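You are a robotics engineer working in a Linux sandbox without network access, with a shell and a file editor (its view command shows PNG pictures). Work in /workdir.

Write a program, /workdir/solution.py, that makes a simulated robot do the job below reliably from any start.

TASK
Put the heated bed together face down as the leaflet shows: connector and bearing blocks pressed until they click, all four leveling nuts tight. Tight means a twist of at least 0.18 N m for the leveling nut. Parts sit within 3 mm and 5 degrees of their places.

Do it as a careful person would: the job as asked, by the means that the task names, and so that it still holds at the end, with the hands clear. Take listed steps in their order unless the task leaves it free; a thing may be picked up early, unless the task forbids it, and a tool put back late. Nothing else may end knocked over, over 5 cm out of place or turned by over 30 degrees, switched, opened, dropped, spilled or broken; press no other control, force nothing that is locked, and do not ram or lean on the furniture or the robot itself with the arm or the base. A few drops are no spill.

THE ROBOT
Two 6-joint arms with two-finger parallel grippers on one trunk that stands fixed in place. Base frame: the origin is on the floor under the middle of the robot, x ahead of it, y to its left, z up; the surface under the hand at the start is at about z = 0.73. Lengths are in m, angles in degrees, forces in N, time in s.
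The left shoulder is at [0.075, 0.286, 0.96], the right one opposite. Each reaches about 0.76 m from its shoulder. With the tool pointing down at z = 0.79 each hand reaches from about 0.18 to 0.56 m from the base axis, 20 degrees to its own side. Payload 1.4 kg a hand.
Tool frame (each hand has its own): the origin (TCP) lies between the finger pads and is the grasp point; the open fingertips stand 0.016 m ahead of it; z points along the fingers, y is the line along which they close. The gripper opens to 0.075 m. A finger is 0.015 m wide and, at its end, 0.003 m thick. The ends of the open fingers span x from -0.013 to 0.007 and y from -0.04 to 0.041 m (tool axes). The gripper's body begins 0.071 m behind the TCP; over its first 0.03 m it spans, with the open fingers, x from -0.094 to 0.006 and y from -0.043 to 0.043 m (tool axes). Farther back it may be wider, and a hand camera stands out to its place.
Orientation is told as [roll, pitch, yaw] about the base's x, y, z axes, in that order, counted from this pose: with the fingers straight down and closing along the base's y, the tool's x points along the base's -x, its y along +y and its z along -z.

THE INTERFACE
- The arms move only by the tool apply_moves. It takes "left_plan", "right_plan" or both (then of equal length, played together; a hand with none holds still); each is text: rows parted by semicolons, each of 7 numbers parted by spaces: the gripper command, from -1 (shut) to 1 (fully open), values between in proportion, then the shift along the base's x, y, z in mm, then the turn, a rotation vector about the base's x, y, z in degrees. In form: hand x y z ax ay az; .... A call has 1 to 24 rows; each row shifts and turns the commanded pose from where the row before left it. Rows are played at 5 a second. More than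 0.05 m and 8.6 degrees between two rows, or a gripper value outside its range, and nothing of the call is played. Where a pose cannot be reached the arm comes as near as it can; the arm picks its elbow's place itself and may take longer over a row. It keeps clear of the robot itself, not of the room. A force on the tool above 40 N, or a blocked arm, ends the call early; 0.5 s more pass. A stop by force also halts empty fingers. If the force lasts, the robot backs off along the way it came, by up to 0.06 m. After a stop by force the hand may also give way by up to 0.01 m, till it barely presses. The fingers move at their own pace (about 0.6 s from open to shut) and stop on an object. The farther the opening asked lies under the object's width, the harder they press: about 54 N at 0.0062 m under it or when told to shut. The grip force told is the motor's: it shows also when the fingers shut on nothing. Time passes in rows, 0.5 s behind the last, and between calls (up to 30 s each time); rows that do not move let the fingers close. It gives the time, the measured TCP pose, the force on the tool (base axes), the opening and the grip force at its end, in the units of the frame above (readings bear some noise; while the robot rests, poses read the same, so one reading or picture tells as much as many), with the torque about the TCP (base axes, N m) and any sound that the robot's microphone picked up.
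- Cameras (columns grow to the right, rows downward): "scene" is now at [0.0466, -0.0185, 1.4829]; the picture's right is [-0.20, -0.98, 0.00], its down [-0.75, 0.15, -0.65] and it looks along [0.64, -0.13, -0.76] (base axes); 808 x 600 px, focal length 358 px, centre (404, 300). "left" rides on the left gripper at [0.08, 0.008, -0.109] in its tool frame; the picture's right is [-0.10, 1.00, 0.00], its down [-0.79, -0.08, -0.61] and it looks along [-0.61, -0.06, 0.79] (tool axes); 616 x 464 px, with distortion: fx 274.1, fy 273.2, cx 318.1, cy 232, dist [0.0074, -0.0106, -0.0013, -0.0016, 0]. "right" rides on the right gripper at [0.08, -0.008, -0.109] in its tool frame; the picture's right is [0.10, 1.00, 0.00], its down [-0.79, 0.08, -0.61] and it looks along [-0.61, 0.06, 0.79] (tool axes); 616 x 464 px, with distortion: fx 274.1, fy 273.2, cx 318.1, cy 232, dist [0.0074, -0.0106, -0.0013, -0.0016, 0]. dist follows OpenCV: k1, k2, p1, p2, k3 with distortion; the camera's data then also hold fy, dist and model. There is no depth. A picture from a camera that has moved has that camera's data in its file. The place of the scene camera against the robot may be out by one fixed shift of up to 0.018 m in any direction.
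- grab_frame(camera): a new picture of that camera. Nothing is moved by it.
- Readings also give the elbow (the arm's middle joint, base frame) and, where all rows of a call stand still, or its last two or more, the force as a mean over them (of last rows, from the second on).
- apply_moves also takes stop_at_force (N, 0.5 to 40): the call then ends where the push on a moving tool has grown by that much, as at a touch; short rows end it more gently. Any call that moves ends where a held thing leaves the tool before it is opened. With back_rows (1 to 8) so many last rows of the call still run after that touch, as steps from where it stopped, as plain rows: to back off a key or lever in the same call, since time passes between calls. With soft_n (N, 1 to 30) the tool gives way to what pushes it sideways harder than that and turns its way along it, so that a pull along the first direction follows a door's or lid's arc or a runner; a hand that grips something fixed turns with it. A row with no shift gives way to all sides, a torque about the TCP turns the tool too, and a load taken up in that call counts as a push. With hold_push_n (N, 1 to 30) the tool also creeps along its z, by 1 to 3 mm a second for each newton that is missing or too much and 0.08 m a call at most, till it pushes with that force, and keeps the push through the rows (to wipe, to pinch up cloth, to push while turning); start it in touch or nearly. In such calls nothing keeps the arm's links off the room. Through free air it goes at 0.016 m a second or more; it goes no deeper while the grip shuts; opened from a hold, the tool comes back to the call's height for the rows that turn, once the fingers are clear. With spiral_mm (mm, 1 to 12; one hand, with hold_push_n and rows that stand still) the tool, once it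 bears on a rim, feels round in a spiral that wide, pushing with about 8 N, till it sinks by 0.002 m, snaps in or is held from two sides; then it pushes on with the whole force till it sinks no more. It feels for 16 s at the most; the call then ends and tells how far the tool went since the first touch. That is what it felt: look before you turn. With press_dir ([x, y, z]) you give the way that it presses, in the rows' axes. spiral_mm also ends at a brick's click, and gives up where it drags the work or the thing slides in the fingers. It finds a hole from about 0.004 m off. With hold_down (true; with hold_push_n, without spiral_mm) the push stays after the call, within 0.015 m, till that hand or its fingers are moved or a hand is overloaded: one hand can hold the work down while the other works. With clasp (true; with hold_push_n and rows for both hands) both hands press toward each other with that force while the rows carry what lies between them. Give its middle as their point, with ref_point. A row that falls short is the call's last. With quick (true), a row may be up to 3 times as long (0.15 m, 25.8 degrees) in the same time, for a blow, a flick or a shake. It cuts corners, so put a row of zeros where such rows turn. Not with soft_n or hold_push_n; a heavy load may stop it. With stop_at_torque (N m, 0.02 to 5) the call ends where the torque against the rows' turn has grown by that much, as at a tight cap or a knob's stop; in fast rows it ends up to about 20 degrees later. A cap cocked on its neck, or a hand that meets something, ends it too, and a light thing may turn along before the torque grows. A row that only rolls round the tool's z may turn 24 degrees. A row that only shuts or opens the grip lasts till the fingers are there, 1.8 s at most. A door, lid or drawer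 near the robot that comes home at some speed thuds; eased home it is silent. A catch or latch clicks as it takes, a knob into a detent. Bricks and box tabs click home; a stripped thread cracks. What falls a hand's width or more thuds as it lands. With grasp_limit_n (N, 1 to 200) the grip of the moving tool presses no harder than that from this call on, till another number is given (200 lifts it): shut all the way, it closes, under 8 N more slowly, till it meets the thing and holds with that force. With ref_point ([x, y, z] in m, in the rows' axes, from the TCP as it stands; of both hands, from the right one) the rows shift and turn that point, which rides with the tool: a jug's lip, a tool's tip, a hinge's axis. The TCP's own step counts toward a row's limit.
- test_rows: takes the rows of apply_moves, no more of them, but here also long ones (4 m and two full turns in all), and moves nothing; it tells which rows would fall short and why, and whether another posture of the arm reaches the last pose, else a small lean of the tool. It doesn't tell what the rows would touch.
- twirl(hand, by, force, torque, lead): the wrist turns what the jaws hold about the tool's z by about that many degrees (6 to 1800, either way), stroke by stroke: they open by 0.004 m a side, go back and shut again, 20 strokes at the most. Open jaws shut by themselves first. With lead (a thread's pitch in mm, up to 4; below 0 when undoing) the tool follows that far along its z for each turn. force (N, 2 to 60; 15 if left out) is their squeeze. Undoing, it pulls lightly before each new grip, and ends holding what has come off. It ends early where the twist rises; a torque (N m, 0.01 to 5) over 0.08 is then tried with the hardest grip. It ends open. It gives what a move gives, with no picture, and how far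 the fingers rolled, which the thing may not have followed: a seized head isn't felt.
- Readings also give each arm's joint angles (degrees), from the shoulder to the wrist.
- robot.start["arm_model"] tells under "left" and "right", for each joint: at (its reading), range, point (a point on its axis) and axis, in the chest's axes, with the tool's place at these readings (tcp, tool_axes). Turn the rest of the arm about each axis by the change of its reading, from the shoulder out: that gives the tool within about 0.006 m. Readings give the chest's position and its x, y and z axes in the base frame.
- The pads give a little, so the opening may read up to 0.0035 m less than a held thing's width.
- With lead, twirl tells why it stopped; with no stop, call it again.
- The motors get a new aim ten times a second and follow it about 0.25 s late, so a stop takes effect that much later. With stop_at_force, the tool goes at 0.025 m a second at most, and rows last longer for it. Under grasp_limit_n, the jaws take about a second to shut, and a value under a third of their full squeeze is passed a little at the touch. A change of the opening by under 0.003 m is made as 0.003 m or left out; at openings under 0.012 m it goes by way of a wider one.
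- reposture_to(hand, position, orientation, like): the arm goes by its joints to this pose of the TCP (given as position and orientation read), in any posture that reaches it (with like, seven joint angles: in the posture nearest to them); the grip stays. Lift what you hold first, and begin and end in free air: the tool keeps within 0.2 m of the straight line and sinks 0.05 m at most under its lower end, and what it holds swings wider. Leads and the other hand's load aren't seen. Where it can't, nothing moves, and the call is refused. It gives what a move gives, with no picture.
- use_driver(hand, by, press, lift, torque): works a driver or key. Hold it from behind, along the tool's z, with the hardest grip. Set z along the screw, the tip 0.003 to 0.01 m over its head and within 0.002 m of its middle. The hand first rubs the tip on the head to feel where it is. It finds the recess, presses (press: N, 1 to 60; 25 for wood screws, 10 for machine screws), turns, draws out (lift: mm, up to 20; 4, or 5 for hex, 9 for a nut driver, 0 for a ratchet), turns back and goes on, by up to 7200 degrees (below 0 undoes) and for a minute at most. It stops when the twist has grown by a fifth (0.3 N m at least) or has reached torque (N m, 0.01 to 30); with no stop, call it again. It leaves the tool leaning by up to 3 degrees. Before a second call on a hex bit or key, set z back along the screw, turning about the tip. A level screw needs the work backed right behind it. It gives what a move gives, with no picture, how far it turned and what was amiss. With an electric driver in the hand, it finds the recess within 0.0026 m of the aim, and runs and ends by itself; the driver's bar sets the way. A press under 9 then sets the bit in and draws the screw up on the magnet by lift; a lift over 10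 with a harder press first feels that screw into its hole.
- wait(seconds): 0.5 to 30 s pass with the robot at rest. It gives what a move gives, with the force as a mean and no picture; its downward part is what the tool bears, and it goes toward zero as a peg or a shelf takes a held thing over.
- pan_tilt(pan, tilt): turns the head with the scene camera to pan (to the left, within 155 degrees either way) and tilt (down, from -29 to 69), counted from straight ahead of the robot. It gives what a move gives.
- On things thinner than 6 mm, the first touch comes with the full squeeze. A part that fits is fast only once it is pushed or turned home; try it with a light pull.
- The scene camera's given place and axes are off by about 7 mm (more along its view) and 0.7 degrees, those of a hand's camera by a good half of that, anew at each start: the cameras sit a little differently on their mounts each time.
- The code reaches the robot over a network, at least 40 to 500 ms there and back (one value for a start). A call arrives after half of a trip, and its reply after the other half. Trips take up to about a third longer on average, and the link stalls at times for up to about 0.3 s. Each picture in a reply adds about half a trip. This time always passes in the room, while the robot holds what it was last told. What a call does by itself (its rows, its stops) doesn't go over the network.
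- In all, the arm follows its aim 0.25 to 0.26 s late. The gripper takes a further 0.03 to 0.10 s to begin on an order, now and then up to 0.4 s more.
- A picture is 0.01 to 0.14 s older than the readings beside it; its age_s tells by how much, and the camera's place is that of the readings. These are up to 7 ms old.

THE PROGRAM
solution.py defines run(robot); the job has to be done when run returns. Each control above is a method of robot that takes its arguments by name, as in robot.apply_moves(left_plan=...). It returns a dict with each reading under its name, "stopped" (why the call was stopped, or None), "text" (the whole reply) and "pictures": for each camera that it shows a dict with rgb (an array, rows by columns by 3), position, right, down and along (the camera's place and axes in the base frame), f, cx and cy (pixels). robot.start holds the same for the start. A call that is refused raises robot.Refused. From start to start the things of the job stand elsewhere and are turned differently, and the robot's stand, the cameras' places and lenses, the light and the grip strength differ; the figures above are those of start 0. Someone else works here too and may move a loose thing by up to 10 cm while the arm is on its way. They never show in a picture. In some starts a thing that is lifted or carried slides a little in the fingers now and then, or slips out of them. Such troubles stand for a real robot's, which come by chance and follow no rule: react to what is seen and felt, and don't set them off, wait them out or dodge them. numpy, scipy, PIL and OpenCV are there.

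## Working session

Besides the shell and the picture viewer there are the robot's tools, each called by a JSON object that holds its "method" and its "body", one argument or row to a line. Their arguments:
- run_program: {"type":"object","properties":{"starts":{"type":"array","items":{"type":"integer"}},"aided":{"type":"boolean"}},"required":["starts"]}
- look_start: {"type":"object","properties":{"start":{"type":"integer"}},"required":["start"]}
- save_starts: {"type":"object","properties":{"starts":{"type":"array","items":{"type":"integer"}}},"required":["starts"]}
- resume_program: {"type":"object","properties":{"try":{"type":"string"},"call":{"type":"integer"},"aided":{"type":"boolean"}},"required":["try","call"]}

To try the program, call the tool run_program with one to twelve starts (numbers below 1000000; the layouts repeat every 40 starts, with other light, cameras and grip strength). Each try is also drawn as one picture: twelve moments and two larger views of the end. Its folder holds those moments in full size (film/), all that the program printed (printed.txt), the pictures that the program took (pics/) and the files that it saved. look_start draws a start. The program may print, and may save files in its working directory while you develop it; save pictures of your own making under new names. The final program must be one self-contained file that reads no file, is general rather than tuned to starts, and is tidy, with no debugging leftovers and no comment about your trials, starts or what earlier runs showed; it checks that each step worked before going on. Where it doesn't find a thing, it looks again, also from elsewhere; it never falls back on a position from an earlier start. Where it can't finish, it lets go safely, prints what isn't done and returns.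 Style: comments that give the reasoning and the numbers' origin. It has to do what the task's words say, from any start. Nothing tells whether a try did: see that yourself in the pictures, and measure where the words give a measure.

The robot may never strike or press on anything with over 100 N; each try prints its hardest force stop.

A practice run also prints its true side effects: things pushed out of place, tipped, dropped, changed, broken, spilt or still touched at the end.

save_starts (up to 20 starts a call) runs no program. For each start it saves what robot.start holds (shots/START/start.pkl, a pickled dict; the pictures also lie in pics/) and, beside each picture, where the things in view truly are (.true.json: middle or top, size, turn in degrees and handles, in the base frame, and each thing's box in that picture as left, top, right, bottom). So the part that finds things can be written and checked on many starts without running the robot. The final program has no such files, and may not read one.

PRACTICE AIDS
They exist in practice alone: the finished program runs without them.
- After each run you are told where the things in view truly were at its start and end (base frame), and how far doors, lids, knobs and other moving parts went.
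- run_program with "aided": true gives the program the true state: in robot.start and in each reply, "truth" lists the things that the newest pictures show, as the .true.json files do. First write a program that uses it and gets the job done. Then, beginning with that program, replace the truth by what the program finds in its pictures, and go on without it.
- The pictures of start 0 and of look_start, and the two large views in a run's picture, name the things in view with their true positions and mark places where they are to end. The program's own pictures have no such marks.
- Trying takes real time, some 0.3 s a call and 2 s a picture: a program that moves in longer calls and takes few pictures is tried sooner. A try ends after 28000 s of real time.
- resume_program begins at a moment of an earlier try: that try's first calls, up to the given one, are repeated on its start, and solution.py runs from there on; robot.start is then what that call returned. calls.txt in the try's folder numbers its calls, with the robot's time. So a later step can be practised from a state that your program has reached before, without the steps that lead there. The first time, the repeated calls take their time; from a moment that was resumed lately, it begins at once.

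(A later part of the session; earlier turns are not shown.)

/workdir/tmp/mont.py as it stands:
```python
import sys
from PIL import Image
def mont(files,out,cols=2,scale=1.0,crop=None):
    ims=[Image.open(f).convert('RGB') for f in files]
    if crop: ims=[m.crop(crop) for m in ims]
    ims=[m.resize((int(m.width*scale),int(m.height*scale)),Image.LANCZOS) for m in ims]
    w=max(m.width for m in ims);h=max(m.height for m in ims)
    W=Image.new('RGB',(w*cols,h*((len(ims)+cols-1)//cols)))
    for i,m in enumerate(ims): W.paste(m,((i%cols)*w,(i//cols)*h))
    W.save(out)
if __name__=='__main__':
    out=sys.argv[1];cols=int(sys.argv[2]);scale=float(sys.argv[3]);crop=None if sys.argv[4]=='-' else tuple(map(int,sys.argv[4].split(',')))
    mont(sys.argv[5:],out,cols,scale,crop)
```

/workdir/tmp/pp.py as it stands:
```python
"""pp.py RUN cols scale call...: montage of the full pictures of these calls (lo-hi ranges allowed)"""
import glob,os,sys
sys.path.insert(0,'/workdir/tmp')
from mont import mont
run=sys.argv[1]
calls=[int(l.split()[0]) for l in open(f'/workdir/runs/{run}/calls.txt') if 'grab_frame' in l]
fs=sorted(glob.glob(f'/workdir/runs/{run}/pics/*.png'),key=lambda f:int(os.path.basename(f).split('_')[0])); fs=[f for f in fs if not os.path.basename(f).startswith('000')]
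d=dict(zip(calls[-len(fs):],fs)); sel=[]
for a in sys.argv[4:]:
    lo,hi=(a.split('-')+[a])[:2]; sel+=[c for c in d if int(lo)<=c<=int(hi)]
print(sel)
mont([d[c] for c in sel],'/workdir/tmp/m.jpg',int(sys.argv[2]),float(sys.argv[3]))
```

```bash
cd /workdir; cmp solution.py tmp/final_v13.py && echo same; cat tmp/rl.py; awk '{print}' runs/048_start161/calls.txt | grep -v apply_moves | awk '{printf "%s:%s:%s ", $1,$2,$4}' | cut -c1-6000
```

```text
same
"""loading of runs: views with poses"""
import sys,glob,json,pickle,os
sys.path.insert(0,'/workdir/dev')
src=''.join(open(f).read() for f in sorted(glob.glob('/workdir/src/*.py')))
exec(''.join(l for l in src.splitlines(True) if not l.rstrip().endswith('#D'))); exec(open('/workdir/dev/tools.py').read())
def P(*a,file='log'):
    if file=='log': print(*[round(float(x),2) if isinstance(x,(float,np.floating)) else x for x in a])
def pic_files(run):
    calls=[int(l.split()[0]) for l in open(f'/workdir/runs/{run}/calls.txt') if 'grab_frame' in l]
    fs=sorted(glob.glob(f'/workdir/runs/{run}/pics/*.png'),key=lambda f:int(os.path.basename(f).split('_')[0])); fs=[f for f in fs if not os.path.basename(f).startswith('000')]
    return dict(zip(calls[-len(fs):],fs))
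def read_view(f):
    p=json.load(open(f[:-4]+'.json')); p['rgb']=cv2.imread(f)[...,::-1].copy(); return View(p)
def looks(run,lo=0,hi=99999):
    arms=restore(None,sorted(glob.glob(f'/workdir/runs/{run}/c[01]*.pkl'))[-1]).arms
    fs=pic_files(run); f=open(f'/workdir/runs/{run}/looks.pkl','rb')
    while True:
        try: n,name,kind,T,vp,tool,op,side=pickle.load(f)
        except EOFError: return
        if lo<=n<=hi and n in fs:
            v=read_view(fs[n]); v.pose,v.opening,v.call,v.name,v.kind,v.T,v.side=vp,op,n,name,named()[kind],T,side
            v.hand=inverse(arms[side].mount@moved(np.eye(4),arms[side].errors[MOUNT]))
            for s in (1,-1): v.cover(apply(v.tool,finger(op,s)*MM),3)
            yield v
def cell_at(run,call):
    cs=sorted(glob.glob(f'/workdir/runs/{run}/c[01]*.pkl'),key=lambda f:int(f[:-4].split('_')[-1]))
    cs=[c for c in cs if int(c[:-4].split('_')[-1])<=call] or cs[:1]
    return restore(None,cs[-1])
def posed_view(run,call,cell,opening=0.06,fs=None):
    f=(fs or pic_files(run))[call]; v=read_view(f); side='left' if 'left' in f else 'right'; arm=cell.arms[side]
    q=joints_for(side,v.pose@inverse(arm.mount)); v.arm,v.state,v.opening,v.call=arm,(q,weight_torques(side,q),np.zeros(6)),opening,call
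    cell.mark_hand(v); return v
1:1.2:pan_tilt 4:7.8:grab_frame 6:13.7:grab_frame 8:17.6:grab_frame 10:21.2:grab_frame 13:29.1:grab_frame 15:31.7:grab_frame 17:35.1:grab_frame 19:39.5:grab_frame 21:43.1:grab_frame 23:45.7:grab_frame 26:54.2:grab_frame 28:58.3:grab_frame 30:62.3:grab_frame 32:66.2:grab_frame 34:69.2:grab_frame 37:76.5:grab_frame 39:79.9:grab_frame 41:83.7:grab_frame 43:89.1:grab_frame 46:102.1:grab_frame 48:105.1:grab_frame 50:107.9:grab_frame 53:114.8:grab_frame 55:118.1:grab_frame 57:121.3:grab_frame 60:128.9:grab_frame 62:133.7:grab_frame 65:146.2:grab_frame 67:151.3:grab_frame 70:160.5:grab_frame 72:164.5:grab_frame 75:172.3:grab_frame 77:178.6:grab_frame 79:183.6:grab_frame 81:186.2:grab_frame 83:191.2:grab_frame 86:199.6:grab_frame 88:204.7:grab_frame 91:213.0:grab_frame 93:218.8:grab_frame 95:222.8:grab_frame 97:227.7:grab_frame 100:236.2:grab_frame 102:241.3:grab_frame 104:244.2:grab_frame 106:249.2:grab_frame 108:252.2:grab_frame 110:257.3:grab_frame 112:259.9:grab_frame 114:265.0:grab_frame 116:267.8:grab_frame 118:272.9:grab_frame 120:276.6:grab_frame 122:281.9:grab_frame 125:292.5:reposture_to 126:292.7:grab_frame 134:303.2:reposture_to 145:322.6:grab_frame 147:328.5:grab_frame 150:339.2:reposture_to 151:339.4:grab_frame 158:347.5:grab_frame 161:351.1:grab_frame 164:357.8:reposture_to 165:357.9:grab_frame 169:363.0:reposture_to 173:367.1:grab_frame 175:369.5:grab_frame 176:369.9:grab_frame 179:373.0:grab_frame 181:375.2:grab_frame 185:380.4:grab_frame 189:394.7:reposture_to 190:394.9:grab_frame 194:399.9:reposture_to 201:408.4:reposture_to 202:408.6:grab_frame 205:412.3:reposture_to 208:415.8:reposture_to 217:433.4:grab_frame 219:438.1:grab_frame 221:440.5:grab_frame 224:449.4:grab_frame 226:452.6:grab_frame 228:455.2:grab_frame 231:461.8:grab_frame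 233:464.8:grab_frame 235:468.1:grab_frame 238:475.6:grab_frame 240:479.7:grab_frame 243:487.7:grab_frame 247:504.8:reposture_to 248:505.0:grab_frame 251:508.6:reposture_to 258:516.8:grab_frame 265:532.1:grab_frame 267:536.8:grab_frame 269:539.2:grab_frame 272:547.5:grab_frame 274:550.0:grab_frame 276:552.8:grab_frame 279:560.1:grab_frame 281:563.4:grab_frame 283:566.2:grab_frame 286:573.6:grab_frame 288:577.9:grab_frame 291:585.8:grab_frame 295:604.6:grab_frame 297:609.2:grab_frame 299:611.7:grab_frame 302:619.9:grab_frame 304:622.3:grab_frame 306:625.1:grab_frame 309:631.6:grab_frame 311:635.3:grab_frame 313:638.9:grab_frame 316:647.1:grab_frame 318:651.7:grab_frame 320:654.1:grab_frame 323:663.3:grab_frame 325:666.5:grab_frame 327:669.3:grab_frame 330:676.4:grab_frame 332:679.7:grab_frame 334:682.7:grab_frame 337:691.0:grab_frame 339:696.2:grab_frame 341:698.6:grab_frame 344:707.5:grab_frame 346:710.7:grab_frame 348:713.3:grab_frame 351:720.0:grab_frame 353:722.9:grab_frame 355:725.5:grab_frame 358:733.6:grab_frame 360:738.1:grab_frame 362:740.6:grab_frame 365:749.1:grab_frame 367:752.2:grab_frame 369:755.1:grab_frame 372:762.3:grab_frame 374:765.8:grab_frame 376:769.5:grab_frame 379:777.0:grab_frame 381:781.7:grab_frame 383:784.2:grab_frame 386:792.9:grab_frame 388:796.0:grab_frame 390:799.0:grab_frame 393:806.2:grab_frame 395:809.8:grab_frame 397:813.1:grab_frame 400:820.8:grab_frame 402:825.4:grab_frame 404:827.9:grab_frame 407:836.4:grab_frame 409:839.4:grab_frame 411:842.2:grab_frame 414:849.6:grab_frame 416:852.6:grab_frame 418:855.7:grab_frame 
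```

View /workdir/runs/048_start161/film.png

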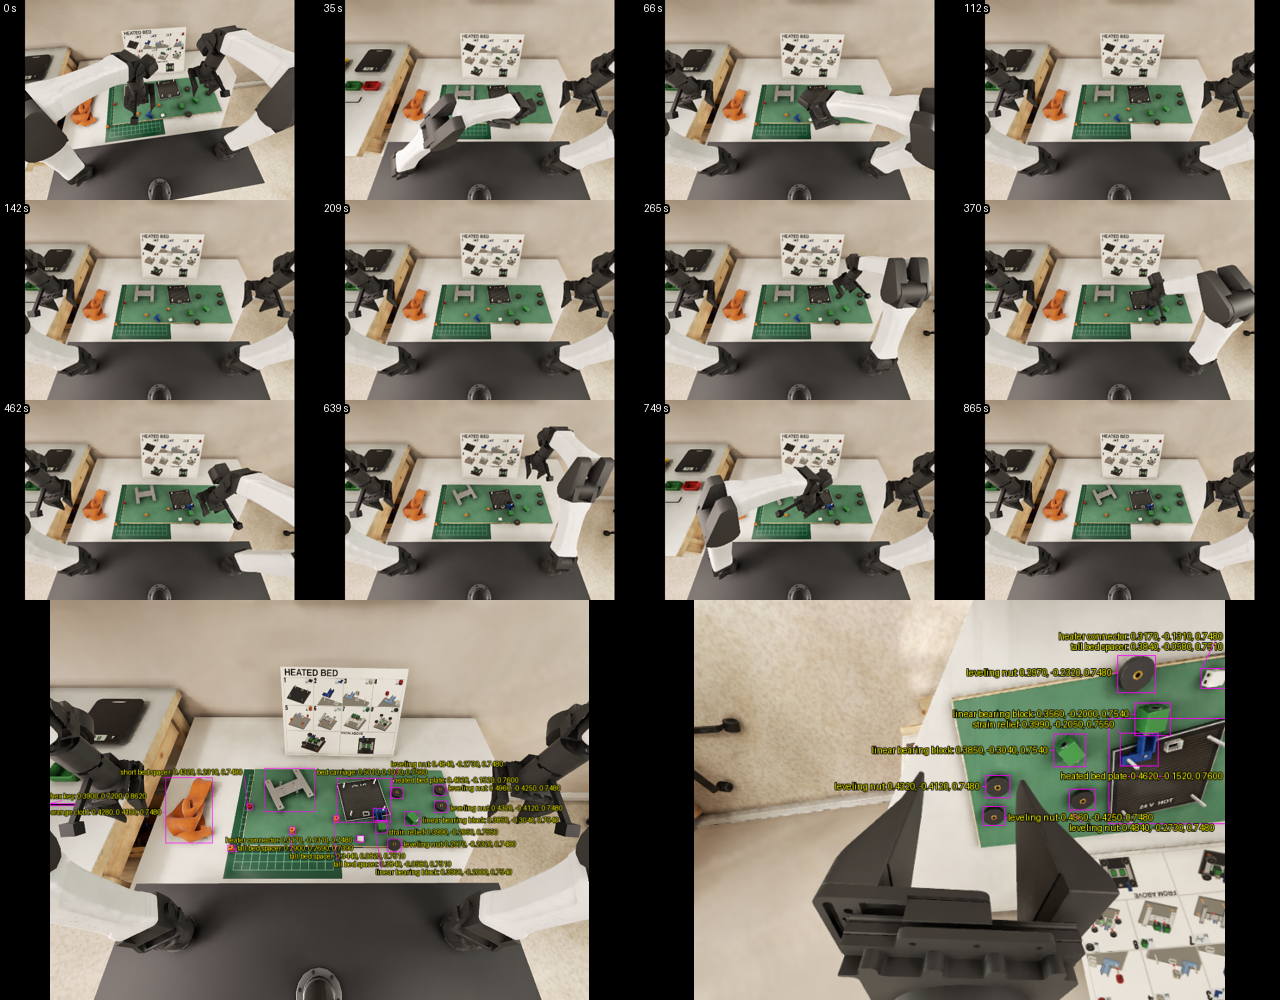

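```bash
cd /workdir; timeout 100 python3 -u tmp/pp.py 048_start161 4 0.6 126 145 151 165 175 190 202 217 219 224 243 248; grep -n "no grip brings" src/*.py
```

```text
[126, 145, 151, 165, 175, 190, 202, 217, 219, 224, 243, 248]
src/70_grasps.py:194:        raise Trouble(f"no grip brings the {kind.name} to its place")
src/90_job.py:53:    raise Trouble(f"no grip brings the {step.kind.name} to its place" if parts else f"no {step.kind.name} is found")
```

View /workdir/tmp/m.jpg

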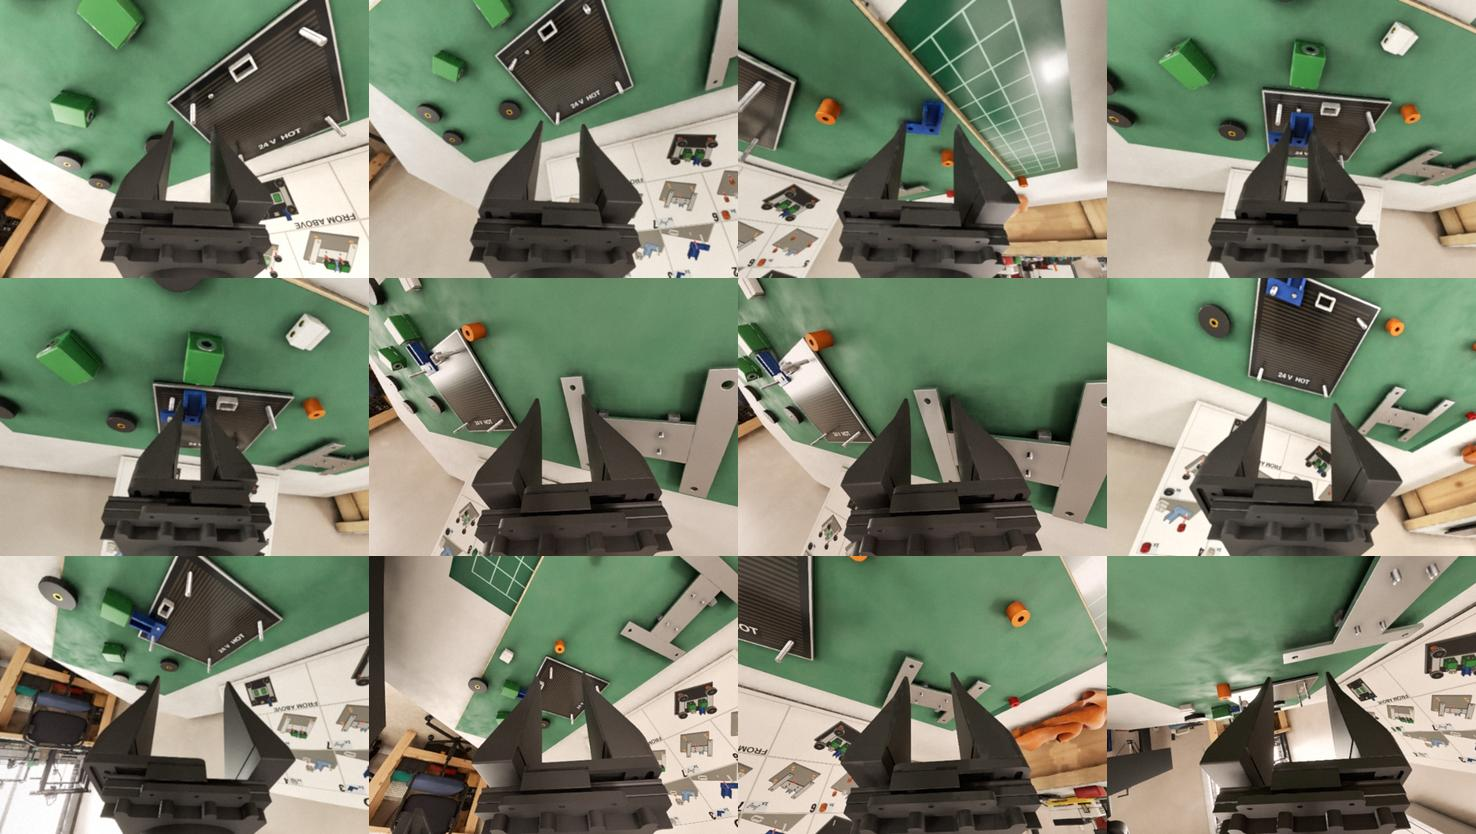

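```bash
cd /workdir; cat src/90_job.py; cat src/70_grasps.py
```

```text
# ---------------------------------------------------------------------------
# The job, in the leaflet's order.
# ---------------------------------------------------------------------------

class Step:
    """One part and its seat on the plate (mm). lowest: how far below or above that the hand has to have room."""

    def __init__(self, kind, place, fit, lowest=0):
        self.kind, self.seat, self.fit, self.lowest = kind, pose(p=np.array(place) * MM), fit, lowest * MM

    def part(self, cell):
        there = (part for part in cell.mounted if norm((part.pose - self.seat)[:3, 3]) < MM)
        return next((part for part in there if part.kind is self.kind), None)

    def done(self, cell):
        return self.part(cell) is not None and self.part(cell).tight


STEPS = [Step(RELIEF, (*STUDS[0], 0), fit_relief),
         Step(CONNECTOR, (*SOCKET, 0), fit_connector, -2),
         Step(SHORT_SPACER, (*STUDS[0], 5), fit_spacer),
         *(Step(TALL_SPACER, (*stud, 0), fit_spacer) for stud in STUDS[1:]),
         Step(CARRIAGE, (0, 0, 18), fit_carriage),
         *(Step(BLOCK, (x, 0, 22), fit_block, -2) for x in (-22, 22)),
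         *(Step(NUT, (*stud, 22), fit_nut, 3) for stud in STUDS)]
SNAPPING, UNDER_CARRIAGE = (CONNECTOR, BLOCK), (RELIEF, SHORT_SPACER, TALL_SPACER)


def choose_carry(cell, step):
    """Of the loose parts of this kind the nearest that can go straight to the seat, else the cheapest.
    If other parts keep the hands from all of them, one of those is put aside."""
    seat, options = cell.plate @ step.seat, []
    goals = twins(step.kind, shifted(seat, step.lowest * UP))
    parts = sorted((p for p in cell.loose if p.kind is step.kind), key=lambda p: norm(p.centre - seat[:3, 3]))
    for part in parts:
        with contextlib.suppress(Trouble):
            options.append((part, next_carry(cell, part, goals)))
            if options[-1][1].final and not options[-1][1].bold:
                return options[-1]
    if options:
        return min(options, key=lambda option: option[1].cost)
    for part in parts:
        others = sorted((p for p in cell.loose if p is not part), key=lambda p: norm(p.centre - part.centre))
        things = cell.furniture() + cell.assembly()
        for other in others[::-1] if within_grasp(cell, part, things, True) else ():
            if within_grasp(cell, part, things + [(other.kind.shape, other.pose)], True):
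                things.append((other.kind.shape, other.pose))
                continue
            with contextlib.suppress(Trouble):
                return other, next_carry(cell, other, reserved=[(PLATE, pose(p=p.centre)) for p in (part, other)])
    raise Trouble(f"no grip brings the {step.kind.name} to its place" if parts else f"no {step.kind.name} is found")


def hemmed_in(cell, plate):
    """The loose parts that no hand could take any more when their turn comes, with the plate at this pose."""
    def built_before(kind):
        last = max(i for i, step in enumerate(STEPS) if step.kind is kind)
        return [(PLATE, plate)] + [(step.kind.shape, plate @ step.seat) for step in STEPS[:last]]

    return [part for part in cell.loose if not within_grasp(cell, part, cell.furniture() + built_before(part.kind))
            and within_grasp(cell, part, cell.furniture(), True)]


def make_room(cell):
    """Brings the bare plate near, having put aside the parts that it would run into or shut off."""
    stuck = []
    for _ in range(14):
        goal = better_place(cell, stuck)
        way = [cell.plate] if goal is None else swept(cell, goal)
        parts = ([] if goal is None else in_the_way(cell, goal)) + hemmed_in(cell, way[-1])
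        parts = [part for part in dict.fromkeys(parts) if part not in stuck and part.kind is not CARRIAGE]
        reserved = [(PLATE, T) for T in way] + [(step.kind.shape, way[-1] @ step.seat) for step in STEPS]
        if parts:
            try:
                carry = next_carry(cell, parts[0], reserved=reserved)
            except Trouble:
                stuck.append(parts[0])
                continue
            P('===== aside', parts[0].kind.name, carry.cost, carry.arm.side, parts[0].centre * 1e3, carry.goal[:3, 3] * 1e3)  #D
            set_down(take(cell, parts[0], carry), carry.goal)
        elif goal is None:
            return
        else:
            drag_plate(cell, goal)


def check_underneath(cell, views):
    """The relief and the spacers sit loose, so that they may have been taken off again meanwhile."""
    gone = [part for part in cell.mounted if part.kind in UNDER_CARRIAGE and has_gone(cell, part, views)]
    cell.mounted = [part for part in cell.mounted if part not in gone]
    if gone:
        raise Trouble(f"the {gone[0].kind.name} has left its place")


def uncover(cell):
    """Takes the carriage back to its rails if it is on, as a part below it has to be put on anew."""
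    for part in [part for part in cell.mounted if part.kind is CARRIAGE]:
        cell.mounted.remove(part)
        cell.loose.append(Part(CARRIAGE, cell.plate @ part.pose))
    for part in [part for part in cell.loose if part.kind is CARRIAGE and norm(part.centre - cell.plate[:3, 3]) < 0.05]:
        carry = next_carry(cell, part, twins(CARRIAGE, cell.fixtures[0][1]))
        set_down(take(cell, part, carry), carry.goal)


def mount(cell, step):
    if step.kind in UNDER_CARRIAGE:
        uncover(cell)
    if step.kind is CARRIAGE:
        check_underneath(cell, [])
    for _ in range(6):
        part, carry = choose_carry(cell, step)
        P('=====', carry.arm.reply['time'], part.kind.name, 'final' * carry.final, 'cost', carry.cost, carry.arm.side, 'from', part.centre * 1e3, deg(angle_between(part.pose[:3, 2], UP)), 'to', carry.goal[:3, 3] * 1e3, deg(angle_between(carry.goal[:3, 2], UP)), 'tilts', *[deg(angle_between((T @ carry.tool)[:3, 2], -UP)) for T in (carry.start, carry.goal)], carry.tool[:3, 3] * 1e3, carry.width * 1e3, deg(carry.arm.joints(carry.goal @ carry.tool)).round())  #D
        planned_on = cell.plate
        hold = take(cell, part, carry)
        if carry.final:
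            cell.begun.add(STEPS.index(step))
            seat = shifted(inverse(planned_on) @ carry.goal, -step.lowest * UP)
            return put_on(hold, seat, step.fit)
        set_down(hold, carry.goal)
    raise Trouble(f"the {step.kind.name} cannot be got into a grip that suits its place")


def make_fast(cell, step, part):
    """Sees to a connector or block that has not been heard to snap in, or may have popped out again. One that was
    in all along is silent, so the count of all snaps and pops has to tell. One that sits wrongly is put on anew."""
    height = press_home(cell, part)
    snapped = len(cell.sounds) - 2 * cell.sounds.count("pop")
    if abs(height) < 4 * MM and snapped > sum(other.tight for other in cell.mounted if other.kind in SNAPPING):
        part.raised, part.tight = 0.0, True
        return
    cell.mounted.remove(part)
    if height < -4 * MM:
        cell.begun.discard(STEPS.index(step))  # or the empty place might once more be taken for the part
        raise Trouble(f"the {part.kind.name} is not in its place")
    cell.loose.append(Part(part.kind, shifted(cell.plate @ part.pose, height * UP)))
    if not mount(cell, step).tight:
        raise Trouble(f"the {part.kind.name} does not click")


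def do(cell, step):
    part = step.part(cell) or mount(cell, step)
    if part.kind is NUT:
        screw_down(cell, part)
    elif part.kind in SNAPPING:
        if not part.tight:
            make_fast(cell, step, part)
    else:
        views = [cell.look(cell.working, at_plate=True)]
        if part.kind is CARRIAGE:
            check_underneath(cell, views)
        if not in_place(cell, part, views):
            raise Trouble(f"the {part.kind.name} did not stay in its place")
        part.tight = True


def free_hand(cell):
    """Gets the working hand clear. What it holds goes back to where it was taken from."""
    arm, hold = cell.working, cell.hold
    if arm is None:
        return
    if hold and grips_it(arm, hold.carry.width):
        rise(arm, 40 * MM)
        set_down(hold, hold.carry.start)
    cell.hold = None
    if arm.grip < -0.9:
        arm.set_opening(arm.opening + 12 * MM)
    rise(arm, 40 * MM)


def take_stock(cell):
    """After a mishap nothing is taken for granted: plate, mounted parts and loose parts are all looked at."""
    free_hand(cell)
    cell.check_plate()
    for step in (STEPS[i] for i in sorted(cell.begun)):
        part = step.part(cell)
        if part is None:  # one that is missing may have slipped out of the fingers right into its place
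            part = seated(step.kind, step.seat)
            if missing(cell, step.kind) and in_place(cell, part):
                cell.mounted.append(part)
            continue
        fast = part.kind in START_HEIGHTS and part.raised < START_HEIGHTS[part.kind] / 2
        hidden = part.kind in UNDER_CARRIAGE and not any(other.kind is CARRIAGE for other in cell.loose)
        if not fast and not hidden and not in_place(cell, part):
            cell.mounted.remove(part)
    survey(cell)


def assemble(cell):
    """Does whichever step comes first of those not done. A step may fail eight times before the job is given up."""
    failures, fresh, pops = collections.Counter(), False, 0
    while True:
        if cell.sounds.count("pop") > pops and cell.hold is None:  # the sound does not tell what has come loose
            pops = cell.sounds.count("pop")
            for part in cell.mounted:
                if part.kind in SNAPPING:
                    part.raised, part.tight, fresh = START_HEIGHTS[part.kind], False, False
        step = next((step for step in STEPS if not step.done(cell)), None)
        try:
            if not cell.calibrated:
                cell.calibrate()
                survey(cell)
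            elif not fresh:
                take_stock(cell)
            fresh = True
            for part in [part for part in cell.loose if too_far(cell, part)]:
                rake(cell, part)
            if not cell.mounted:
                make_room(cell)
            step = next((step for step in STEPS if not step.done(cell)), None)
            if step is None:
                return
            checkpoint(cell, f'{STEPS.index(step):02d}')  #D
            do(cell, step)
        except (Trouble, cell.robot.Refused) as trouble:
            P('TROUBLE', trouble, cell.working and cell.working.reply['time'], where(trouble))  #D
            failures[step] += 1
            if failures[step] > 8:
                raise Trouble(str(trouble)) from trouble
            if cell.working:
                cell.mishaps.append((cell.working, cell.working.tool()))
            fresh = False


def run(robot):
    cell = Cell(robot)
    try:
        assemble(cell)
    except Trouble as trouble:
        print(f"Stopped, because {trouble}.")
        with contextlib.suppress(Trouble, robot.Refused):
            free_hand(cell)
    for arm in cell.arms.values():
        with contextlib.suppress(Trouble, robot.Refused):
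            park(arm)
    left = collections.Counter(step.kind.name for step in STEPS if not step.done(cell))
    undone = ", ".join(f"{n} x {name}" for name, n in left.items())
    print(f"Not done: {undone}." if left else "The heated bed is together.")


# ---------------------------------------------------------------------------
# Choosing how to hold a part. One grip has to suit both where it lies and where
# it goes; if none does, the part is set down in between, the other way up, turned,
# or where the other arm can take it.
# ---------------------------------------------------------------------------

class Terrain:
    """What stands on the table, as maps with cells of 1 mm: for each height, how far it is to the nearest thing
    that reaches higher. Things count as solid right down, so where the hand has room it can also come and go
    straight from above. things: (shape, pose). bold: the hand keeps only a third of its usual distance."""

    CORNER, CELLS = np.array([0.05, -0.65]), (850, 1300)

    def __init__(self, things, bold=False):
        self.bold = bold
        stand = ARM_STAND, pose(p=(8 * MM, 0, 0))  # the robot keeps its hands further off itself than they need be
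        solids = [apply(T, solid) for shape, T in [*things, stand] for solid in shape.solids]
        tops = np.array([max(round(2 * solid[:, 2].max() / MM) * MM / 2, TABLE_Z + MM) for solid in solids])
        self.levels, free = np.r_[TABLE_Z, np.unique(tops)], np.ones(self.CELLS, np.uint8)
        self.maps = np.zeros((len(self.levels) + 1, *self.CELLS), np.uint8)  # in half mm
        self.maps[-1] = 255
        for i in range(len(self.levels) - 1, 0, -1):
            for solid in itertools.compress(solids, tops == self.levels[i]):
                outline = ((solid[:, :2] - self.CORNER)[:, ::-1] / MM * 16).round().astype(np.int32, order="C")
                cv2.fillConvexPoly(free, cv2.convexHull(outline), 0, shift=4)
            self.maps[i] = cv2.convertScaleAbs(cv2.distanceTransform(free, cv2.DIST_L2, 5), alpha=2)

    def distance(self, points):
        cells = np.clip(((points[..., :2] - self.CORNER) / MM).round(), 0, np.subtract(self.CELLS, 1)).astype(int)
        return self.maps[np.searchsorted(self.levels, points[..., 2]), cells[..., 0], cells[..., 1]] * (MM / 2)

    def room(self, tools, opening):
        """For an array of tool poses, by how much the hand could be off sideways without touching anything."""
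        points, beside, below = gripper_points(round(opening / MM))
        beside, below, rooms = beside / (3 if self.bold else 1), below / (3 if self.bold else 1), []
        for T in np.array_split(np.asarray(tools), len(tools) // 1000 + 1):
            rooms.append((self.distance(apply_all(T, points) - below[:, None] * UP) - beside).min(1))
        return np.concatenate(rooms)

    def best_opening(self, T, width):
        """The opening that leaves the fingers most room inside and outside, and that room."""
        openings = np.minimum(width + np.array([4, 6, 8, 11, 14, 18, 23, 28]) * MM, FULL_OPENING)
        rooms = np.array([self.room([T], opening)[0] for opening in openings])
        best = (rooms + 0.1 * openings).argmax()
        return openings[best], rooms[best]


class Grips:
    """All ways to pinch a kind of part, as arrays by pinch and by the tool's tilt about the closing line.
    tool: the tool's pose on the part. point, width: what is pinched. cost: less is firmer. firm: good for mounting.
    bold: also with the very tips and edges of the pads, which will do to get a part into the open."""

    TILTS = rad(np.arange(0, 360, 6))
    # How far the fingertips go past the point and how far beside it they are, in mm.
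    FIRM, SLIGHT = [(2.5, 0), (4.5, 0), (7, 0), (10, 0)], [(1, 0), (1.5, -3.5), (1.5, 3.5), (4, -4), (4, 4)]

    def __init__(self, kind, bold):
        pinches = []
        for turn, width, points in kind.holds:
            skin, _, _ = gripper_points(round(width + 6))
            ways = itertools.product(points.items(), (0, 180) if kind.period else (0,), self.FIRM + self.SLIGHT * bold)
            for (point, cost), side, (past, aside) in ways:
                axes = [tool_axes(rad(turn + side), tilt) for tilt in self.TILTS]
                tools = np.array([pose(R, (point + R @ (aside, 0, past - 16)) * MM) for R in axes])
                clear = [kind.shape.distance(apply(T, skin)).min() > 2 * MM for T in tools]
                costs = np.where(clear, cost + 4 / past + 0.5 * abs(aside), np.inf)
                pinches.append((tools, np.array(point) * MM, width * MM, costs, (past, aside) in self.FIRM))
        self.tool, self.point, self.width, self.cost, self.firm = map(np.array, zip(*pinches))


grips_for = functools.lru_cache(None)(Grips)


def twins(kind, T):
    """The poses in which the part looks the same as at T. For round parts, those with their y about level."""
    if not kind.period:
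        T = T @ pose(rot_z(math.atan2(T[2, 1], T[2, 0])))
    poses = [T @ pose(rot_z(turn)) for turn in np.arange(0, 2 * np.pi - 1e-6, kind.period or rad(15))]
    if kind in (SHORT_SPACER, TALL_SPACER) and T[2, 2] < 0.9:
        poses += [P @ pose(rot_x(np.pi), 2 * kind.shape.centre) for P in poses]
    return [P for P in poses if kind.period or abs(P[2, 1]) < 0.25]


def posture_costs(arm, tools, bold=False):
    """For an array of tool poses: infinite unless the arm can be there and 35 mm above; else a cost that grows
    near the joints' limits, and as the wrist leaves its stiffest place, which is over the fingertips."""
    q = np.array([arm.joints(tools), arm.joints(shifted(tools, 35 * MM * UP))])
    spare = np.nan_to_num(np.minimum(q - JOINT_LOW, JOINT_HIGH - q), nan=-1).min(0)
    slant = np.arccos(np.clip(-tools[:, 2, :3] @ unit(WRIST_TO_TCP), -1, 1))
    costs = (np.exp(-spare / rad(12)).sum(1) + (slant / rad(30)) ** 2 + (q[0, :, 4] / rad(45)) ** 2
             + (tools[:, 2, 1] / 0.2) ** 2)
    return np.where((spare > -0.6 * RESERVE * bold).all(1), costs, np.inf)


def stance_costs(cell, grips, poses, terrain, gaps=(4, 7, 11), weight=0.4):
    """What it costs to have the hand on the part at these poses, by arm, pose, pinch and tilt.
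    gaps: between pad and part, in mm; the best counts. weight: how much the arm's posture matters."""
    poses = np.array(poses)
    costs = np.full((2, len(poses), *grips.cost.shape), np.inf, np.float32)
    for i, (tools, width) in enumerate(zip(grips.tool, grips.width)):
        # Beyond a tilt of 55 degrees the camera is in the table.
        upward = poses[:, 2, :3] @ tools[:, :3, 1:3]
        steep = (upward[..., 1] < -0.57) & (np.abs(upward[..., 0]) < 0.55)
        tilt, at = np.nonzero(steep & np.isfinite(grips.cost[i, :, None]))
        T = poses[at] @ tools[tilt]
        postures = np.array([posture_costs(arm, T, terrain.bold) * weight for arm in cell.arms.values()])
        alike = np.zeros_like(postures)
        for arm, failed in cell.mishaps[-4:]:
            alike[SIDES.index(arm.side)] += (T[:, :3, :3] * failed[:3, :3]).sum((1, 2)) > 1 + 2 * math.cos(rad(20))
        postures += 0.8 * alike ** 2  # one mishap may be chance; where they repeat, the stance is to blame
        some = np.isfinite(postures).any(0)
        room = np.max([terrain.room(T[some], min(width + 2 * gap * MM, FULL_OPENING)) for gap in gaps], axis=0)
        tight = np.where(room > MM, 3 * np.exp((MM - room) / (1.5 * MM)) + 0.5 * np.exp(-room / (8 * MM)), np.inf)
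        costs[:, at[some], i, tilt[some]] = postures[:, some] + tight
    return costs


def free_places(cell, kind, terrain):
    """Level places with room around them, spread over what the arms reach well. They are on the board or on
    the 9 cm of table before its middle, as the table ends or other things lie further off."""
    local = np.stack(np.meshgrid(np.arange(-0.34, 0.341, 0.01), np.arange(-0.24, 0.141, 0.01), 0), -1).reshape(-1, 3)
    points = apply(cell.board, local)
    points[:, 2] = ground(cell.board, points)
    room = terrain.distance(points + MM * UP) - kind.shape.radius
    usable = (np.abs((np.abs(local[:, :2]) - BOARD_HALF).max(1)) > kind.shape.radius + 8 * MM) & (room > 14 * MM)
    usable &= (local[:, 1] > -BOARD_HALF[1]) | (np.abs(local[:, 0]) < 0.22)
    # The white connector is seen better on the board than on the white table.
    costs = np.where(usable, -2 * np.minimum(room, 0.05) + 0.02 * (kind is CONNECTOR) * (points[:, 2] < BOARD_Z), 9)
    wishes = [(0.33, 0)] + [(x, out * y) for x, y in ((0.36, 0.08), (0.34, 0.2), (0.45, 0.22), (0.42, 0.34))
                            for out in (1, -1)]
    best = {(costs + np.linalg.norm(points[:, :2] - wish, axis=1)).argmin() for wish in wishes}
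    return [points[i] for i in sorted(best) if usable[i]]


def stations(cell, kind, terrain):
    """The poses in which a part can be set down; and for each the number of its station, which twins share."""
    poses, numbers = [], []
    for place, rest in itertools.product(free_places(cell, kind, terrain), kind.rests):
        for turn in headings(kind, rest, rad(30)):
            T = pose(rot_z(turn) @ rest)
            T = shifted(T, place - np.r_[apply(T, kind.shape.centre)[:2], lowest(kind, T)])
            number = len(poses)
            poses += twins(kind, T)
            numbers += [number] * (len(poses) - number)
    return np.array(poses), np.array(numbers)


class Carry:
    """One move of a part. start, goal: its poses. final: the goal is the one asked for, not a station."""

    def __init__(self, arm, grips, pinch, tilt, start, goal, final, cost, bold):
        self.arm, self.start, self.goal, self.final, self.cost, self.bold = arm, start, goal, final, cost, bold
        self.tool, self.point, self.width = grips.tool[pinch, tilt], grips.point[pinch], grips.width[pinch]


def lean_costs(kind, poses):
    """The hand can tilt by 48 degrees one way and 36 the other before it meets the table, not quite enough to stand
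    a part up. So a part may be set down leaning by one or two steps of tilt, from which it drops onto its foot; a nut,
    being a flat disc, by up to eight. Gives, by the number of steps, what that costs at each of these poses."""
    steps = np.where((poses[:, 2, 2] > 0.99) & (kind is NUT), 8, 2)
    costs = {n: np.where(abs(n) <= steps, (0, 0.6, 1.8)[min(abs(n), 2)], np.inf) for n in range(-8, 9)}
    return {n: cost.astype(np.float32)[:, None, None] for n, cost in costs.items() if np.isfinite(cost).any()}


REGRIP_COST = 1.5


def next_carry(cell, part, goals=None, reserved=(), bold=False):
    """The first carry on the cheapest way to one of the goal poses, by way of three stations at most. Without
    goals, the part only has to get off the reserved things. bold: in taking it; that is tried if nothing else does."""
    kind, grips, starts = part.kind, grips_for(part.kind, bold), twins(part.kind, part.pose)
    takes = stance_costs(cell, grips, starts, Terrain(cell.things(), bold))
    terrain = Terrain(cell.things(part) + list(reserved))
    finals = stance_costs(cell, grips, goals, terrain, (2,), 1.0) if goals else np.full_like(takes, np.inf)
    first, direct = takes.min(1) + grips.cost, np.where(grips.firm[:, None], finals.min(1), np.inf)
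    onward = direct  # by arm and grip: the cost of all that follows once the part is held that way
    if np.isfinite(first).any() and not (first + direct).min() < (direct + grips.cost).min() + 2 * REGRIP_COST:
        poses, numbers = stations(cell, kind, terrain)
        if len(poses):
            stances, leans = stance_costs(cell, grips, poses, terrain, (8,)), lean_costs(kind, poses)
            puts = functools.reduce(np.minimum, (np.roll(stances, -lean, -1) + cost for lean, cost in leans.items()))
            puts += REGRIP_COST + 0.5 * (poses[:, 2, 2] < 0.99)[:, None, None]
            for _ in range(3):
                rest = np.full(len(poses), np.inf if goals else 0.0)
                np.minimum.at(rest, numbers, (stances + (grips.cost + onward)[:, None]).min((0, 2, 3)))
                via = puts + rest[numbers, None, None].astype(np.float32)
                onward = np.minimum(direct, via.min(1))
    a, pinch, tilt = best = np.unravel_index((first + onward).argmin(), first.shape)
    if not np.isfinite((first + onward)[best]):
        if not bold:
            return next_carry(cell, part, goals, reserved, True)
        raise Trouble(f"no grip brings the {kind.name} to its place")
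    final = bool(direct[best] <= onward[best])
    if final:
        goal = goals[finals[a, :, pinch, tilt].argmin()]
    else:
        at = via[a, :, pinch, tilt].argmin()
        lean = min(leans, key=lambda n: stances[a, at, pinch, (tilt + n) % len(Grips.TILTS)] + leans[n][at, 0, 0])
        goal = poses[at] @ grips.tool[pinch, (tilt + lean) % len(Grips.TILTS)] @ inverse(grips.tool[pinch, tilt])
        goal = shifted(goal, (lowest(kind, poses[at]) - lowest(kind, goal)) * UP)
    start = starts[takes[a, :, pinch, tilt].argmin()]
    return Carry(cell.arms[SIDES[a]], grips, pinch, tilt, start, goal, final, (first + onward)[best] + 5 * bold, bold)


def within_grasp(cell, part, things, bold=False):
    """Whether a hand could take the part if only these things stood about."""
    grips, terrain = grips_for(part.kind, bold), Terrain(things, bold)
    return np.isfinite(stance_costs(cell, grips, twins(part.kind, part.pose), terrain)).any()
```

```bash
cd /workdir; cat src/88_near.py; ls src; wc -l src/*; cat tmp/plan.py | head -80
```

```text
# ---------------------------------------------------------------------------
# Bringing things near. A part has to be within about 0.69 m of an arm's base to be
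# pinched, and the plate's studs within 0.53 m for the hand to turn about them.
# ---------------------------------------------------------------------------

def too_far(cell, part):
    """Up to 0.68 m a slight grip is still surer than raking."""
    far = norm((part.centre - ARM_BASE[cell.nearer_arm(part.centre).side])[:2])
    return far > 0.64 and part.kind is not CARRIAGE and not within_grasp(cell, part, cell.furniture(), far < 0.68)


def rake(cell, part):
    """Rolled onto its side, the hand can tilt further before its camera meets the table, and reaches 4 cm more.
    The shut fingers are laid over the part's far edge and draw it 45 mm closer, pressing with 3 N. On its flat top
    they would only slide, so they go as far beyond the edge, and as steeply, as the arm allows."""
    arm, terrain, best = cell.nearer_arm(part.centre), Terrain(cell.things(part)), (np.inf,)
    corners = apply(part.pose, part.kind.shape.corners) - part.centre
    turns, tilts = rad(range(-24, 25, 8)), rad(range(48, 67, 3))
    for turn, tilt, roll, beyond in itertools.product(turns, tilts, rad([90, -90]), np.array([4, 9, 14]) * MM):
        R = tool_axes(bearing(arm, part.centre) + turn, tilt) @ rot_z(roll)
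        out = unit(R[:, 2] * (1, 1, 0))
        tips = part.centre + ((corners @ out).max() + beyond) * out + corners[:, 2].max() * UP
        way = np.array([pose(R, tips - back * out - R @ TIPS) for back in np.arange(0, 46, 5) * MM])
        path = terrain.distance(part.centre + way[:, :3, 3] - way[0, :3, 3]).min()
        cost = 0.1 * posture_costs(arm, way).max() + 5 * (path < part.kind.spot + 3 * MM) + 4 * tilt - 150 * beyond
        if terrain.room(shifted(way, -4 * MM * UP), 0).min() > 3 * MM:
            best = min(best, (cost, way, out), key=lambda b: b[0])
    if not np.isfinite(best[0]):
        return
    (_, way, out), planned = best, part.centre
    P('===== rake', part.kind.name, best[0], planned * 1e3, deg(arm.joints(way[0])), deg(angle_between(way[0][:3, 2], -UP)), (apply(way[0], TIPS) - planned) @ out * 1e3)  #D
    cell.use(arm).set_opening(0, HARDEST)
    cell.doubtful.append(part)
    travel(arm, arm.reach(shifted(way[0], 20 * MM * UP)), exact=True)
    if not measure_again(cell, arm, part, 9 * MM):
        raise Trouble(f"the {part.kind.name} is no longer where it was")
    way = shifted(way, part.centre - planned)
    arm.aim(way[0], TIPS, (2 * MM, rad(4), rad(5)), (4 * MM, 9 * MM))
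    arm.lower(6 * MM - arm.gap(way[0], TIPS)[2], TIPS)
    P('  raking', mmdeg(arm.gap(way[0], TIPS)), arm.reading('force')); shot(cell.look(arm), part.kind, part.pose, 'rake')  #D
    down = arm.spring(-3 * UP, TIPS)
    arm.glide([arm.reach(T) + down for T in way[1:]])
    P('  raked', mmdeg(arm.gap(way[-1], TIPS)), arm.reading('force')); shot(cell.look(arm), part.kind, shifted(part.pose, -0.045 * out), 'rake')  #D
    rise(arm, 35 * MM)
    cell.loose.remove(part)
    if not any(examine(cell, part.kind, part.centre - back * out, thorough=True) for back in (35 * MM, 0)):
        raise Trouble(f"the {part.kind.name} is not to be seen after raking it")


PLATE_CORNERS = np.array([(x, y, 0) for x in (-75, 75) for y in (-75, 75)]) * MM
WORK_POINTS = np.array([(x, y, 0) for x, y in (*STUDS, SOCKET)]) * MM


def awkwardness(T, board):
    """Grows as the studs get too far from the arms or too close to their stand; as they stand out over the board's
    edge, where pressing tips the plate; and as the plate leaves the middle, where either arm can bring parts."""
    points = apply(T, WORK_POINTS)
    far = np.min([np.linalg.norm((points - base)[:, :2], axis=1) for base in ARM_BASE.values()], axis=0)
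    out = (np.abs(apply(inverse(board), points)[:, :2]) - BOARD_HALF).max(1)
    costs = np.logaddexp(0, (far - 0.515) / 0.008) + np.exp((0.33 - points[:, 0]) / 0.015)
    return (costs + np.logaddexp(0, out / 0.003 + 1)).sum() + 6 * abs(T[1, 3])


def swept(cell, goal):
    """The plate's poses on the way to the goal."""
    gap = difference(goal, cell.plate)
    return [moved(cell.plate, gap * t) for t in np.linspace(0, 1, int(norm(gap[:3]) / 0.03) + 3)[1:]]


def in_the_way(cell, goal):
    """The loose parts that the plate comes within 15 mm of; it swings a little as it is drawn."""
    places = [inverse(T) for T in swept(cell, goal)]
    outlines = [(part, apply(part.pose, part.kind.shape.corners)) for part in cell.loose]
    return [part for part, corners in outlines
            if any(np.abs(apply(T, corners)[:, :2]).max(1).min() < 90 * MM for T in places)]


def carriage_grips(cell):
    """For each arm the tool's poses, in the plate's axes, with which it could both take the carriage and put it on."""
    grips, seats = grips_for(CARRIAGE, False), twins(CARRIAGE, pose(p=18 * MM * UP))
    starts = [T for part in cell.loose if part.kind is CARRIAGE for T in twins(CARRIAGE, part.pose)]
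    if not starts:
        return {}
    takes = np.isfinite(stance_costs(cell, grips, starts, Terrain(cell.furniture())).min(1) + grips.cost)
    return {arm: np.vstack([seat @ grips.tool[way] for seat in seats]) for arm, way in zip(cell.arms.values(), takes)}


def better_place(cell, stuck):
    """The best pose for the plate on the board, or None if it is not worth moving. stuck: parts that stay."""
    grips = carriage_grips(cell)

    def strain(T):
        """The carriage is too flat to be set down on the way and change hands, so one arm has to reach both places."""
        costs = [posture_costs(arm, T @ tools).min(initial=np.inf) for arm, tools in grips.items()]
        return np.clip(3 * (min(costs, default=0) - 1.5), 0, 30)  # up to 1.5 the arm is well within its reach

    options, now = [], awkwardness(cell.plate, cell.board) + strain(cell.plate)
    for turn, x, y in itertools.product(rad(np.arange(-45, 46, 7.5)), np.arange(-28, 29, 2), np.arange(-8, 9)):
        T = pose(rot_z(turn) @ cell.plate[:3, :3], np.r_[apply(cell.board, (0.01 * x, 0.01 * y, 0))[:2], PLATE_Z])
        if (np.abs(apply(inverse(cell.board) @ T, PLATE_CORNERS)[:, :2]) < BOARD_HALF + 8 * MM).all():
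            effort = 1 + 4 * norm(T[:3, 3] - cell.plate[:3, 3]) + abs(turn)
            options.append((awkwardness(T, cell.board) + effort, T))
    best = (now, None)
    for cost, T in sorted(options, key=lambda option: option[0]):
        if cost < best[0]:
            parts = in_the_way(cell, T)
            if not any(part.kind is CARRIAGE or part in stuck for part in parts):
                best = min(best, (cost + strain(T) + 0.7 * len(parts), T), key=lambda b: b[0])
    P('better place', now, best[0], cell.plate[:3, 3] * 1e3, None if best[1] is None else mmdeg(difference(best[1], cell.plate)), [posture_costs(arm, (cell.plate if best[1] is None else best[1]) @ tools).min(initial=40) for arm, tools in grips.items()])  #D
    return best[1]


def drag_plate(cell, goal):
    """Takes the plate by a stud and draws it towards the goal, as far as one grip reaches. A stud in front is
    best, as the plate trails behind it; and its weight is borne best with the fingers closing towards its middle."""
    start, terrain, best = cell.plate, Terrain(cell.things()), (np.inf,)
    gap = difference(goal, start)
    axes = [tool_axes(azimuth, tilt) for azimuth in rad(range(0, 360, 15)) for tilt in rad(range(0, 40, 8))]
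    for stud in np.array([(x, y, 19) for x, y in STUDS]) * MM:
        grips = np.array([pose(R, stud - 6 * MM * R[:, 2]) for R in axes])
        outward = unit(stud * (1, 1, 0))
        costs = 1.5 * np.abs(grips[:, :3, 0] @ outward) - 1.5 * unit(gap[:3]) @ start[:3, :3] @ outward
        costs = np.where(terrain.room(start @ grips, 35 * MM) > 4 * MM, costs, np.inf)
        for arm, share in itertools.product(cell.arms.values(), (1, 0.7, 0.4)):
            postures = [posture_costs(arm, moved(start, gap * share * t) @ grips) for t in (0, 0.5, 1)]
            total = costs + 0.5 * np.max(postures, axis=0) + 8 * (1 - share)
            best = min(best, (total.min(), arm, grips[total.argmin()], share), key=lambda b: b[0])
    if not np.isfinite(best[0]):
        raise Trouble("no hand reaches a stud of the bed plate")
    _, arm, grip, share = best
    P('drag', best[0], arm.side, share, grip[:3, 3] * 1e3, deg(angle_between(grip[:3, 2], -UP)))  #D
    cell.use(arm).set_opening(35 * MM, LIGHT)
    hover_over(arm, terrain, start @ grip, 35 * MM, 30 * MM)
    if cell.look(arm, at_plate=True).on_plate is None:
        raise Trouble("the bed plate is no longer where it was")
    start = cell.plate
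    descend(arm, start @ grip, terrain.room([start @ grip], 35 * MM)[0])
    arm.set_opening(0)
    arm.set_opening(0, HARDEST)
    if arm.opening > 2 * MM:
        gap = gap * share + np.r_[9 * MM * unit(gap[:3]), 0, 0, 0]  # by so much the arm yields to the plate's drag
        n = int(max(norm(gap[:3]) / (5 * MM), abs(gap[5]) / rad(2))) + 2
        way = [shifted(moved(start, gap * t), 3 * MM * (t < 1) * UP) @ grip for t in eased(n)]
        arm.glide([arm.reach(T) for T in way])
        T = arm.tool() @ inverse(grip)
        cell.gauge.plate = pose(rot_z(heading(T)), (*T[:2, 3], PLATE_Z))
    P('  dragged', arm.opening * 1e3, arm.reading('force'), mmdeg(difference(cell.plate, goal)))  #D
    arm.set_opening(35 * MM)
    rise(arm, 35 * MM)
    cell.gauge.loosen(8 * MM, rad(6))
    cell.check_plate()
10_geometry.py
15_parts.py
17_camera.py
20_arm.py
30_plate.py
40_finding.py
50_moves.py
60_cell.py
65_survey.py
70_grasps.py
75_handling.py
80_fitting.py
85_nuts.py
88_near.py
90_job.py
   207 src/10_geometry.py
   126 src/15_parts.py
   115 src/17_camera.py
   317 src/20_arm.py
   256 src/30_plate.py
   298 src/40_finding.py
   117 src/50_moves.py
   202 src/60_cell.py
    90 src/65_survey.py
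   210 src/70_grasps.py
   246 src/75_handling.py
   286 src/80_fitting.py
   164 src/85_nuts.py
   153 src/88_near.py
   239 src/90_job.py
  3026 total
import sys,time,json,glob,pickle; sys.path.insert(0,'/workdir/dev')
from lib import *
import lib
np.set_printoptions(precision=0,suppress=True,linewidth=200)
KEY={RELIEF:'relief',CONNECTOR:'connector',SHORT_SPACER:'short',TALL_SPACER:'tall',CARRIAGE:'carriage',BLOCK:'block',NUT:'nut'}
class R: pass
def layout(n):
    r=R(); r.start=pickle.load(open(f'/workdir/shots/{n}/start.pkl','rb')); c=Cell(r); seen={}
    for f in glob.glob(f'/workdir/shots/{n}/pics/*.true.json'):
        d=json.load(open(f)); d=d if isinstance(d,list) else d.get('things',d)
        for t in d:
            if 'size' in t: seen[t['name'],tuple(t['centre'])]=t
    tr=list(seen.values()); g=lambda s:[t for t in tr if s in t['name']][0]
    t=g('bed plate'); c.gauge=Gauge(c.arms,pose(rot_z(rad(t['yaw'])),(*t['centre'][:2],PLATE_Z)))
    t=g('work board'); T=pose(rot_z(rad(t['yaw'])),(*t['centre'][:2],BOARD_Z)); c.board=T if T[0,1]>0 else T@pose(rot_z(np.pi))
    for t in tr:
        for k in KINDS:
            if KEY[k] in t['name']:
                p=np.array(t['centre']); Rm=rot_z(rad(t['yaw'])); tilt=t['tilt']
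                if tilt>60:
                    Rm=Rm@rot_x(np.pi/2)
                    if tilt>170: Rm=Rm@rot_x(np.pi/2)
                elif tilt>2: Rm=rot(np.cross(UP,board_edge(c.board,p)[1])*rad(tilt))@Rm
                T=pose(Rm,p-Rm@k.shape.centre); c.loose.append(Part(k,T))
                if k is CARRIAGE: c.fixtures.append((RAILS,T))
    return c
def tl(T,k): return round(deg(angle_between((T@k.tool)[:3,2],-UP)))
if __name__=='__main__':
  for n in map(int,sys.argv[1:]):
    c=layout(n); t0=time.process_time(); out=[]; stuck=[]
    for _ in range(8):
        goal=better_place(c,stuck)
        if goal is None: break
        parts=in_the_way(c,goal)
        if not parts:
            out.append(f'MOVE {c.plate[:2,3]*1e3}->{goal[:2,3]*1e3} {deg(difference(goal,c.plate)[5]):.0f}deg aw {awkwardness(c.plate):.1f}->{awkwardness(goal):.1f}'); c.gauge.plate=goal
        for p in parts:
            try: k=next_carry(c,p,reserved=[(PLATE,T) for T in swept(c,goal)]); p.pose=k.goal; out.append(f'aside:{KEY[p.kind]}:{k.cost:.1f}')
            except Trouble: stuck.append(p); out.append(f'STUCK:{KEY[p.kind]}'); break
    out.append(f'aw {awkwardness(c.plate):.1f} |')
    for step in STEPS:
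        s=[]
        try:
            for _ in range(6):
                p,k=choose_carry(c,step); s.append(f"{k.arm.side[0]}{k.cost:.1f}"+('' if p.kind is step.kind else '!'))
                if k.final:
                    c.loose.remove(p); s.append(f't{tl(k.goal,k)}'); break
                p.pose=laid_flat(p.kind,k.goal)
                if p.pose is None:
                    rest=max(p.kind.rests,key=lambda r:(k.goal[:3,:3]@r[2])[2]); p.pose=turned(k.goal,turn_onto(k.goal[:3,:3]@rest[2],UP),apply(k.goal,p.kind.shape.centre))
                p.pose=shifted(p.pose,(ground(c.board,p.centre)-lowest(p.kind,p.pose))*UP)
            else: s.append('LOOP')
        except Trouble as e: s.append('NONE' if 'found' in str(e) else 'FAIL')
        m=Part(step.kind,step.seat); c.mounted.append(m)
        if step.kind is NUT:
            try: sp=Spanner(c,m); s.append(f'[{sp.arm.side[0]}{deg(sp.tilt):.0f}/{deg(sp.first-sp.last):.0f}]')
            except Trouble: s.append('[NOTURN]')
        out.append(KEY[step.kind][:4]+':'+'>'.join(s))
    print(n,' '.join(out),f'{time.process_time()-t0:.0f}s',flush=True)
```

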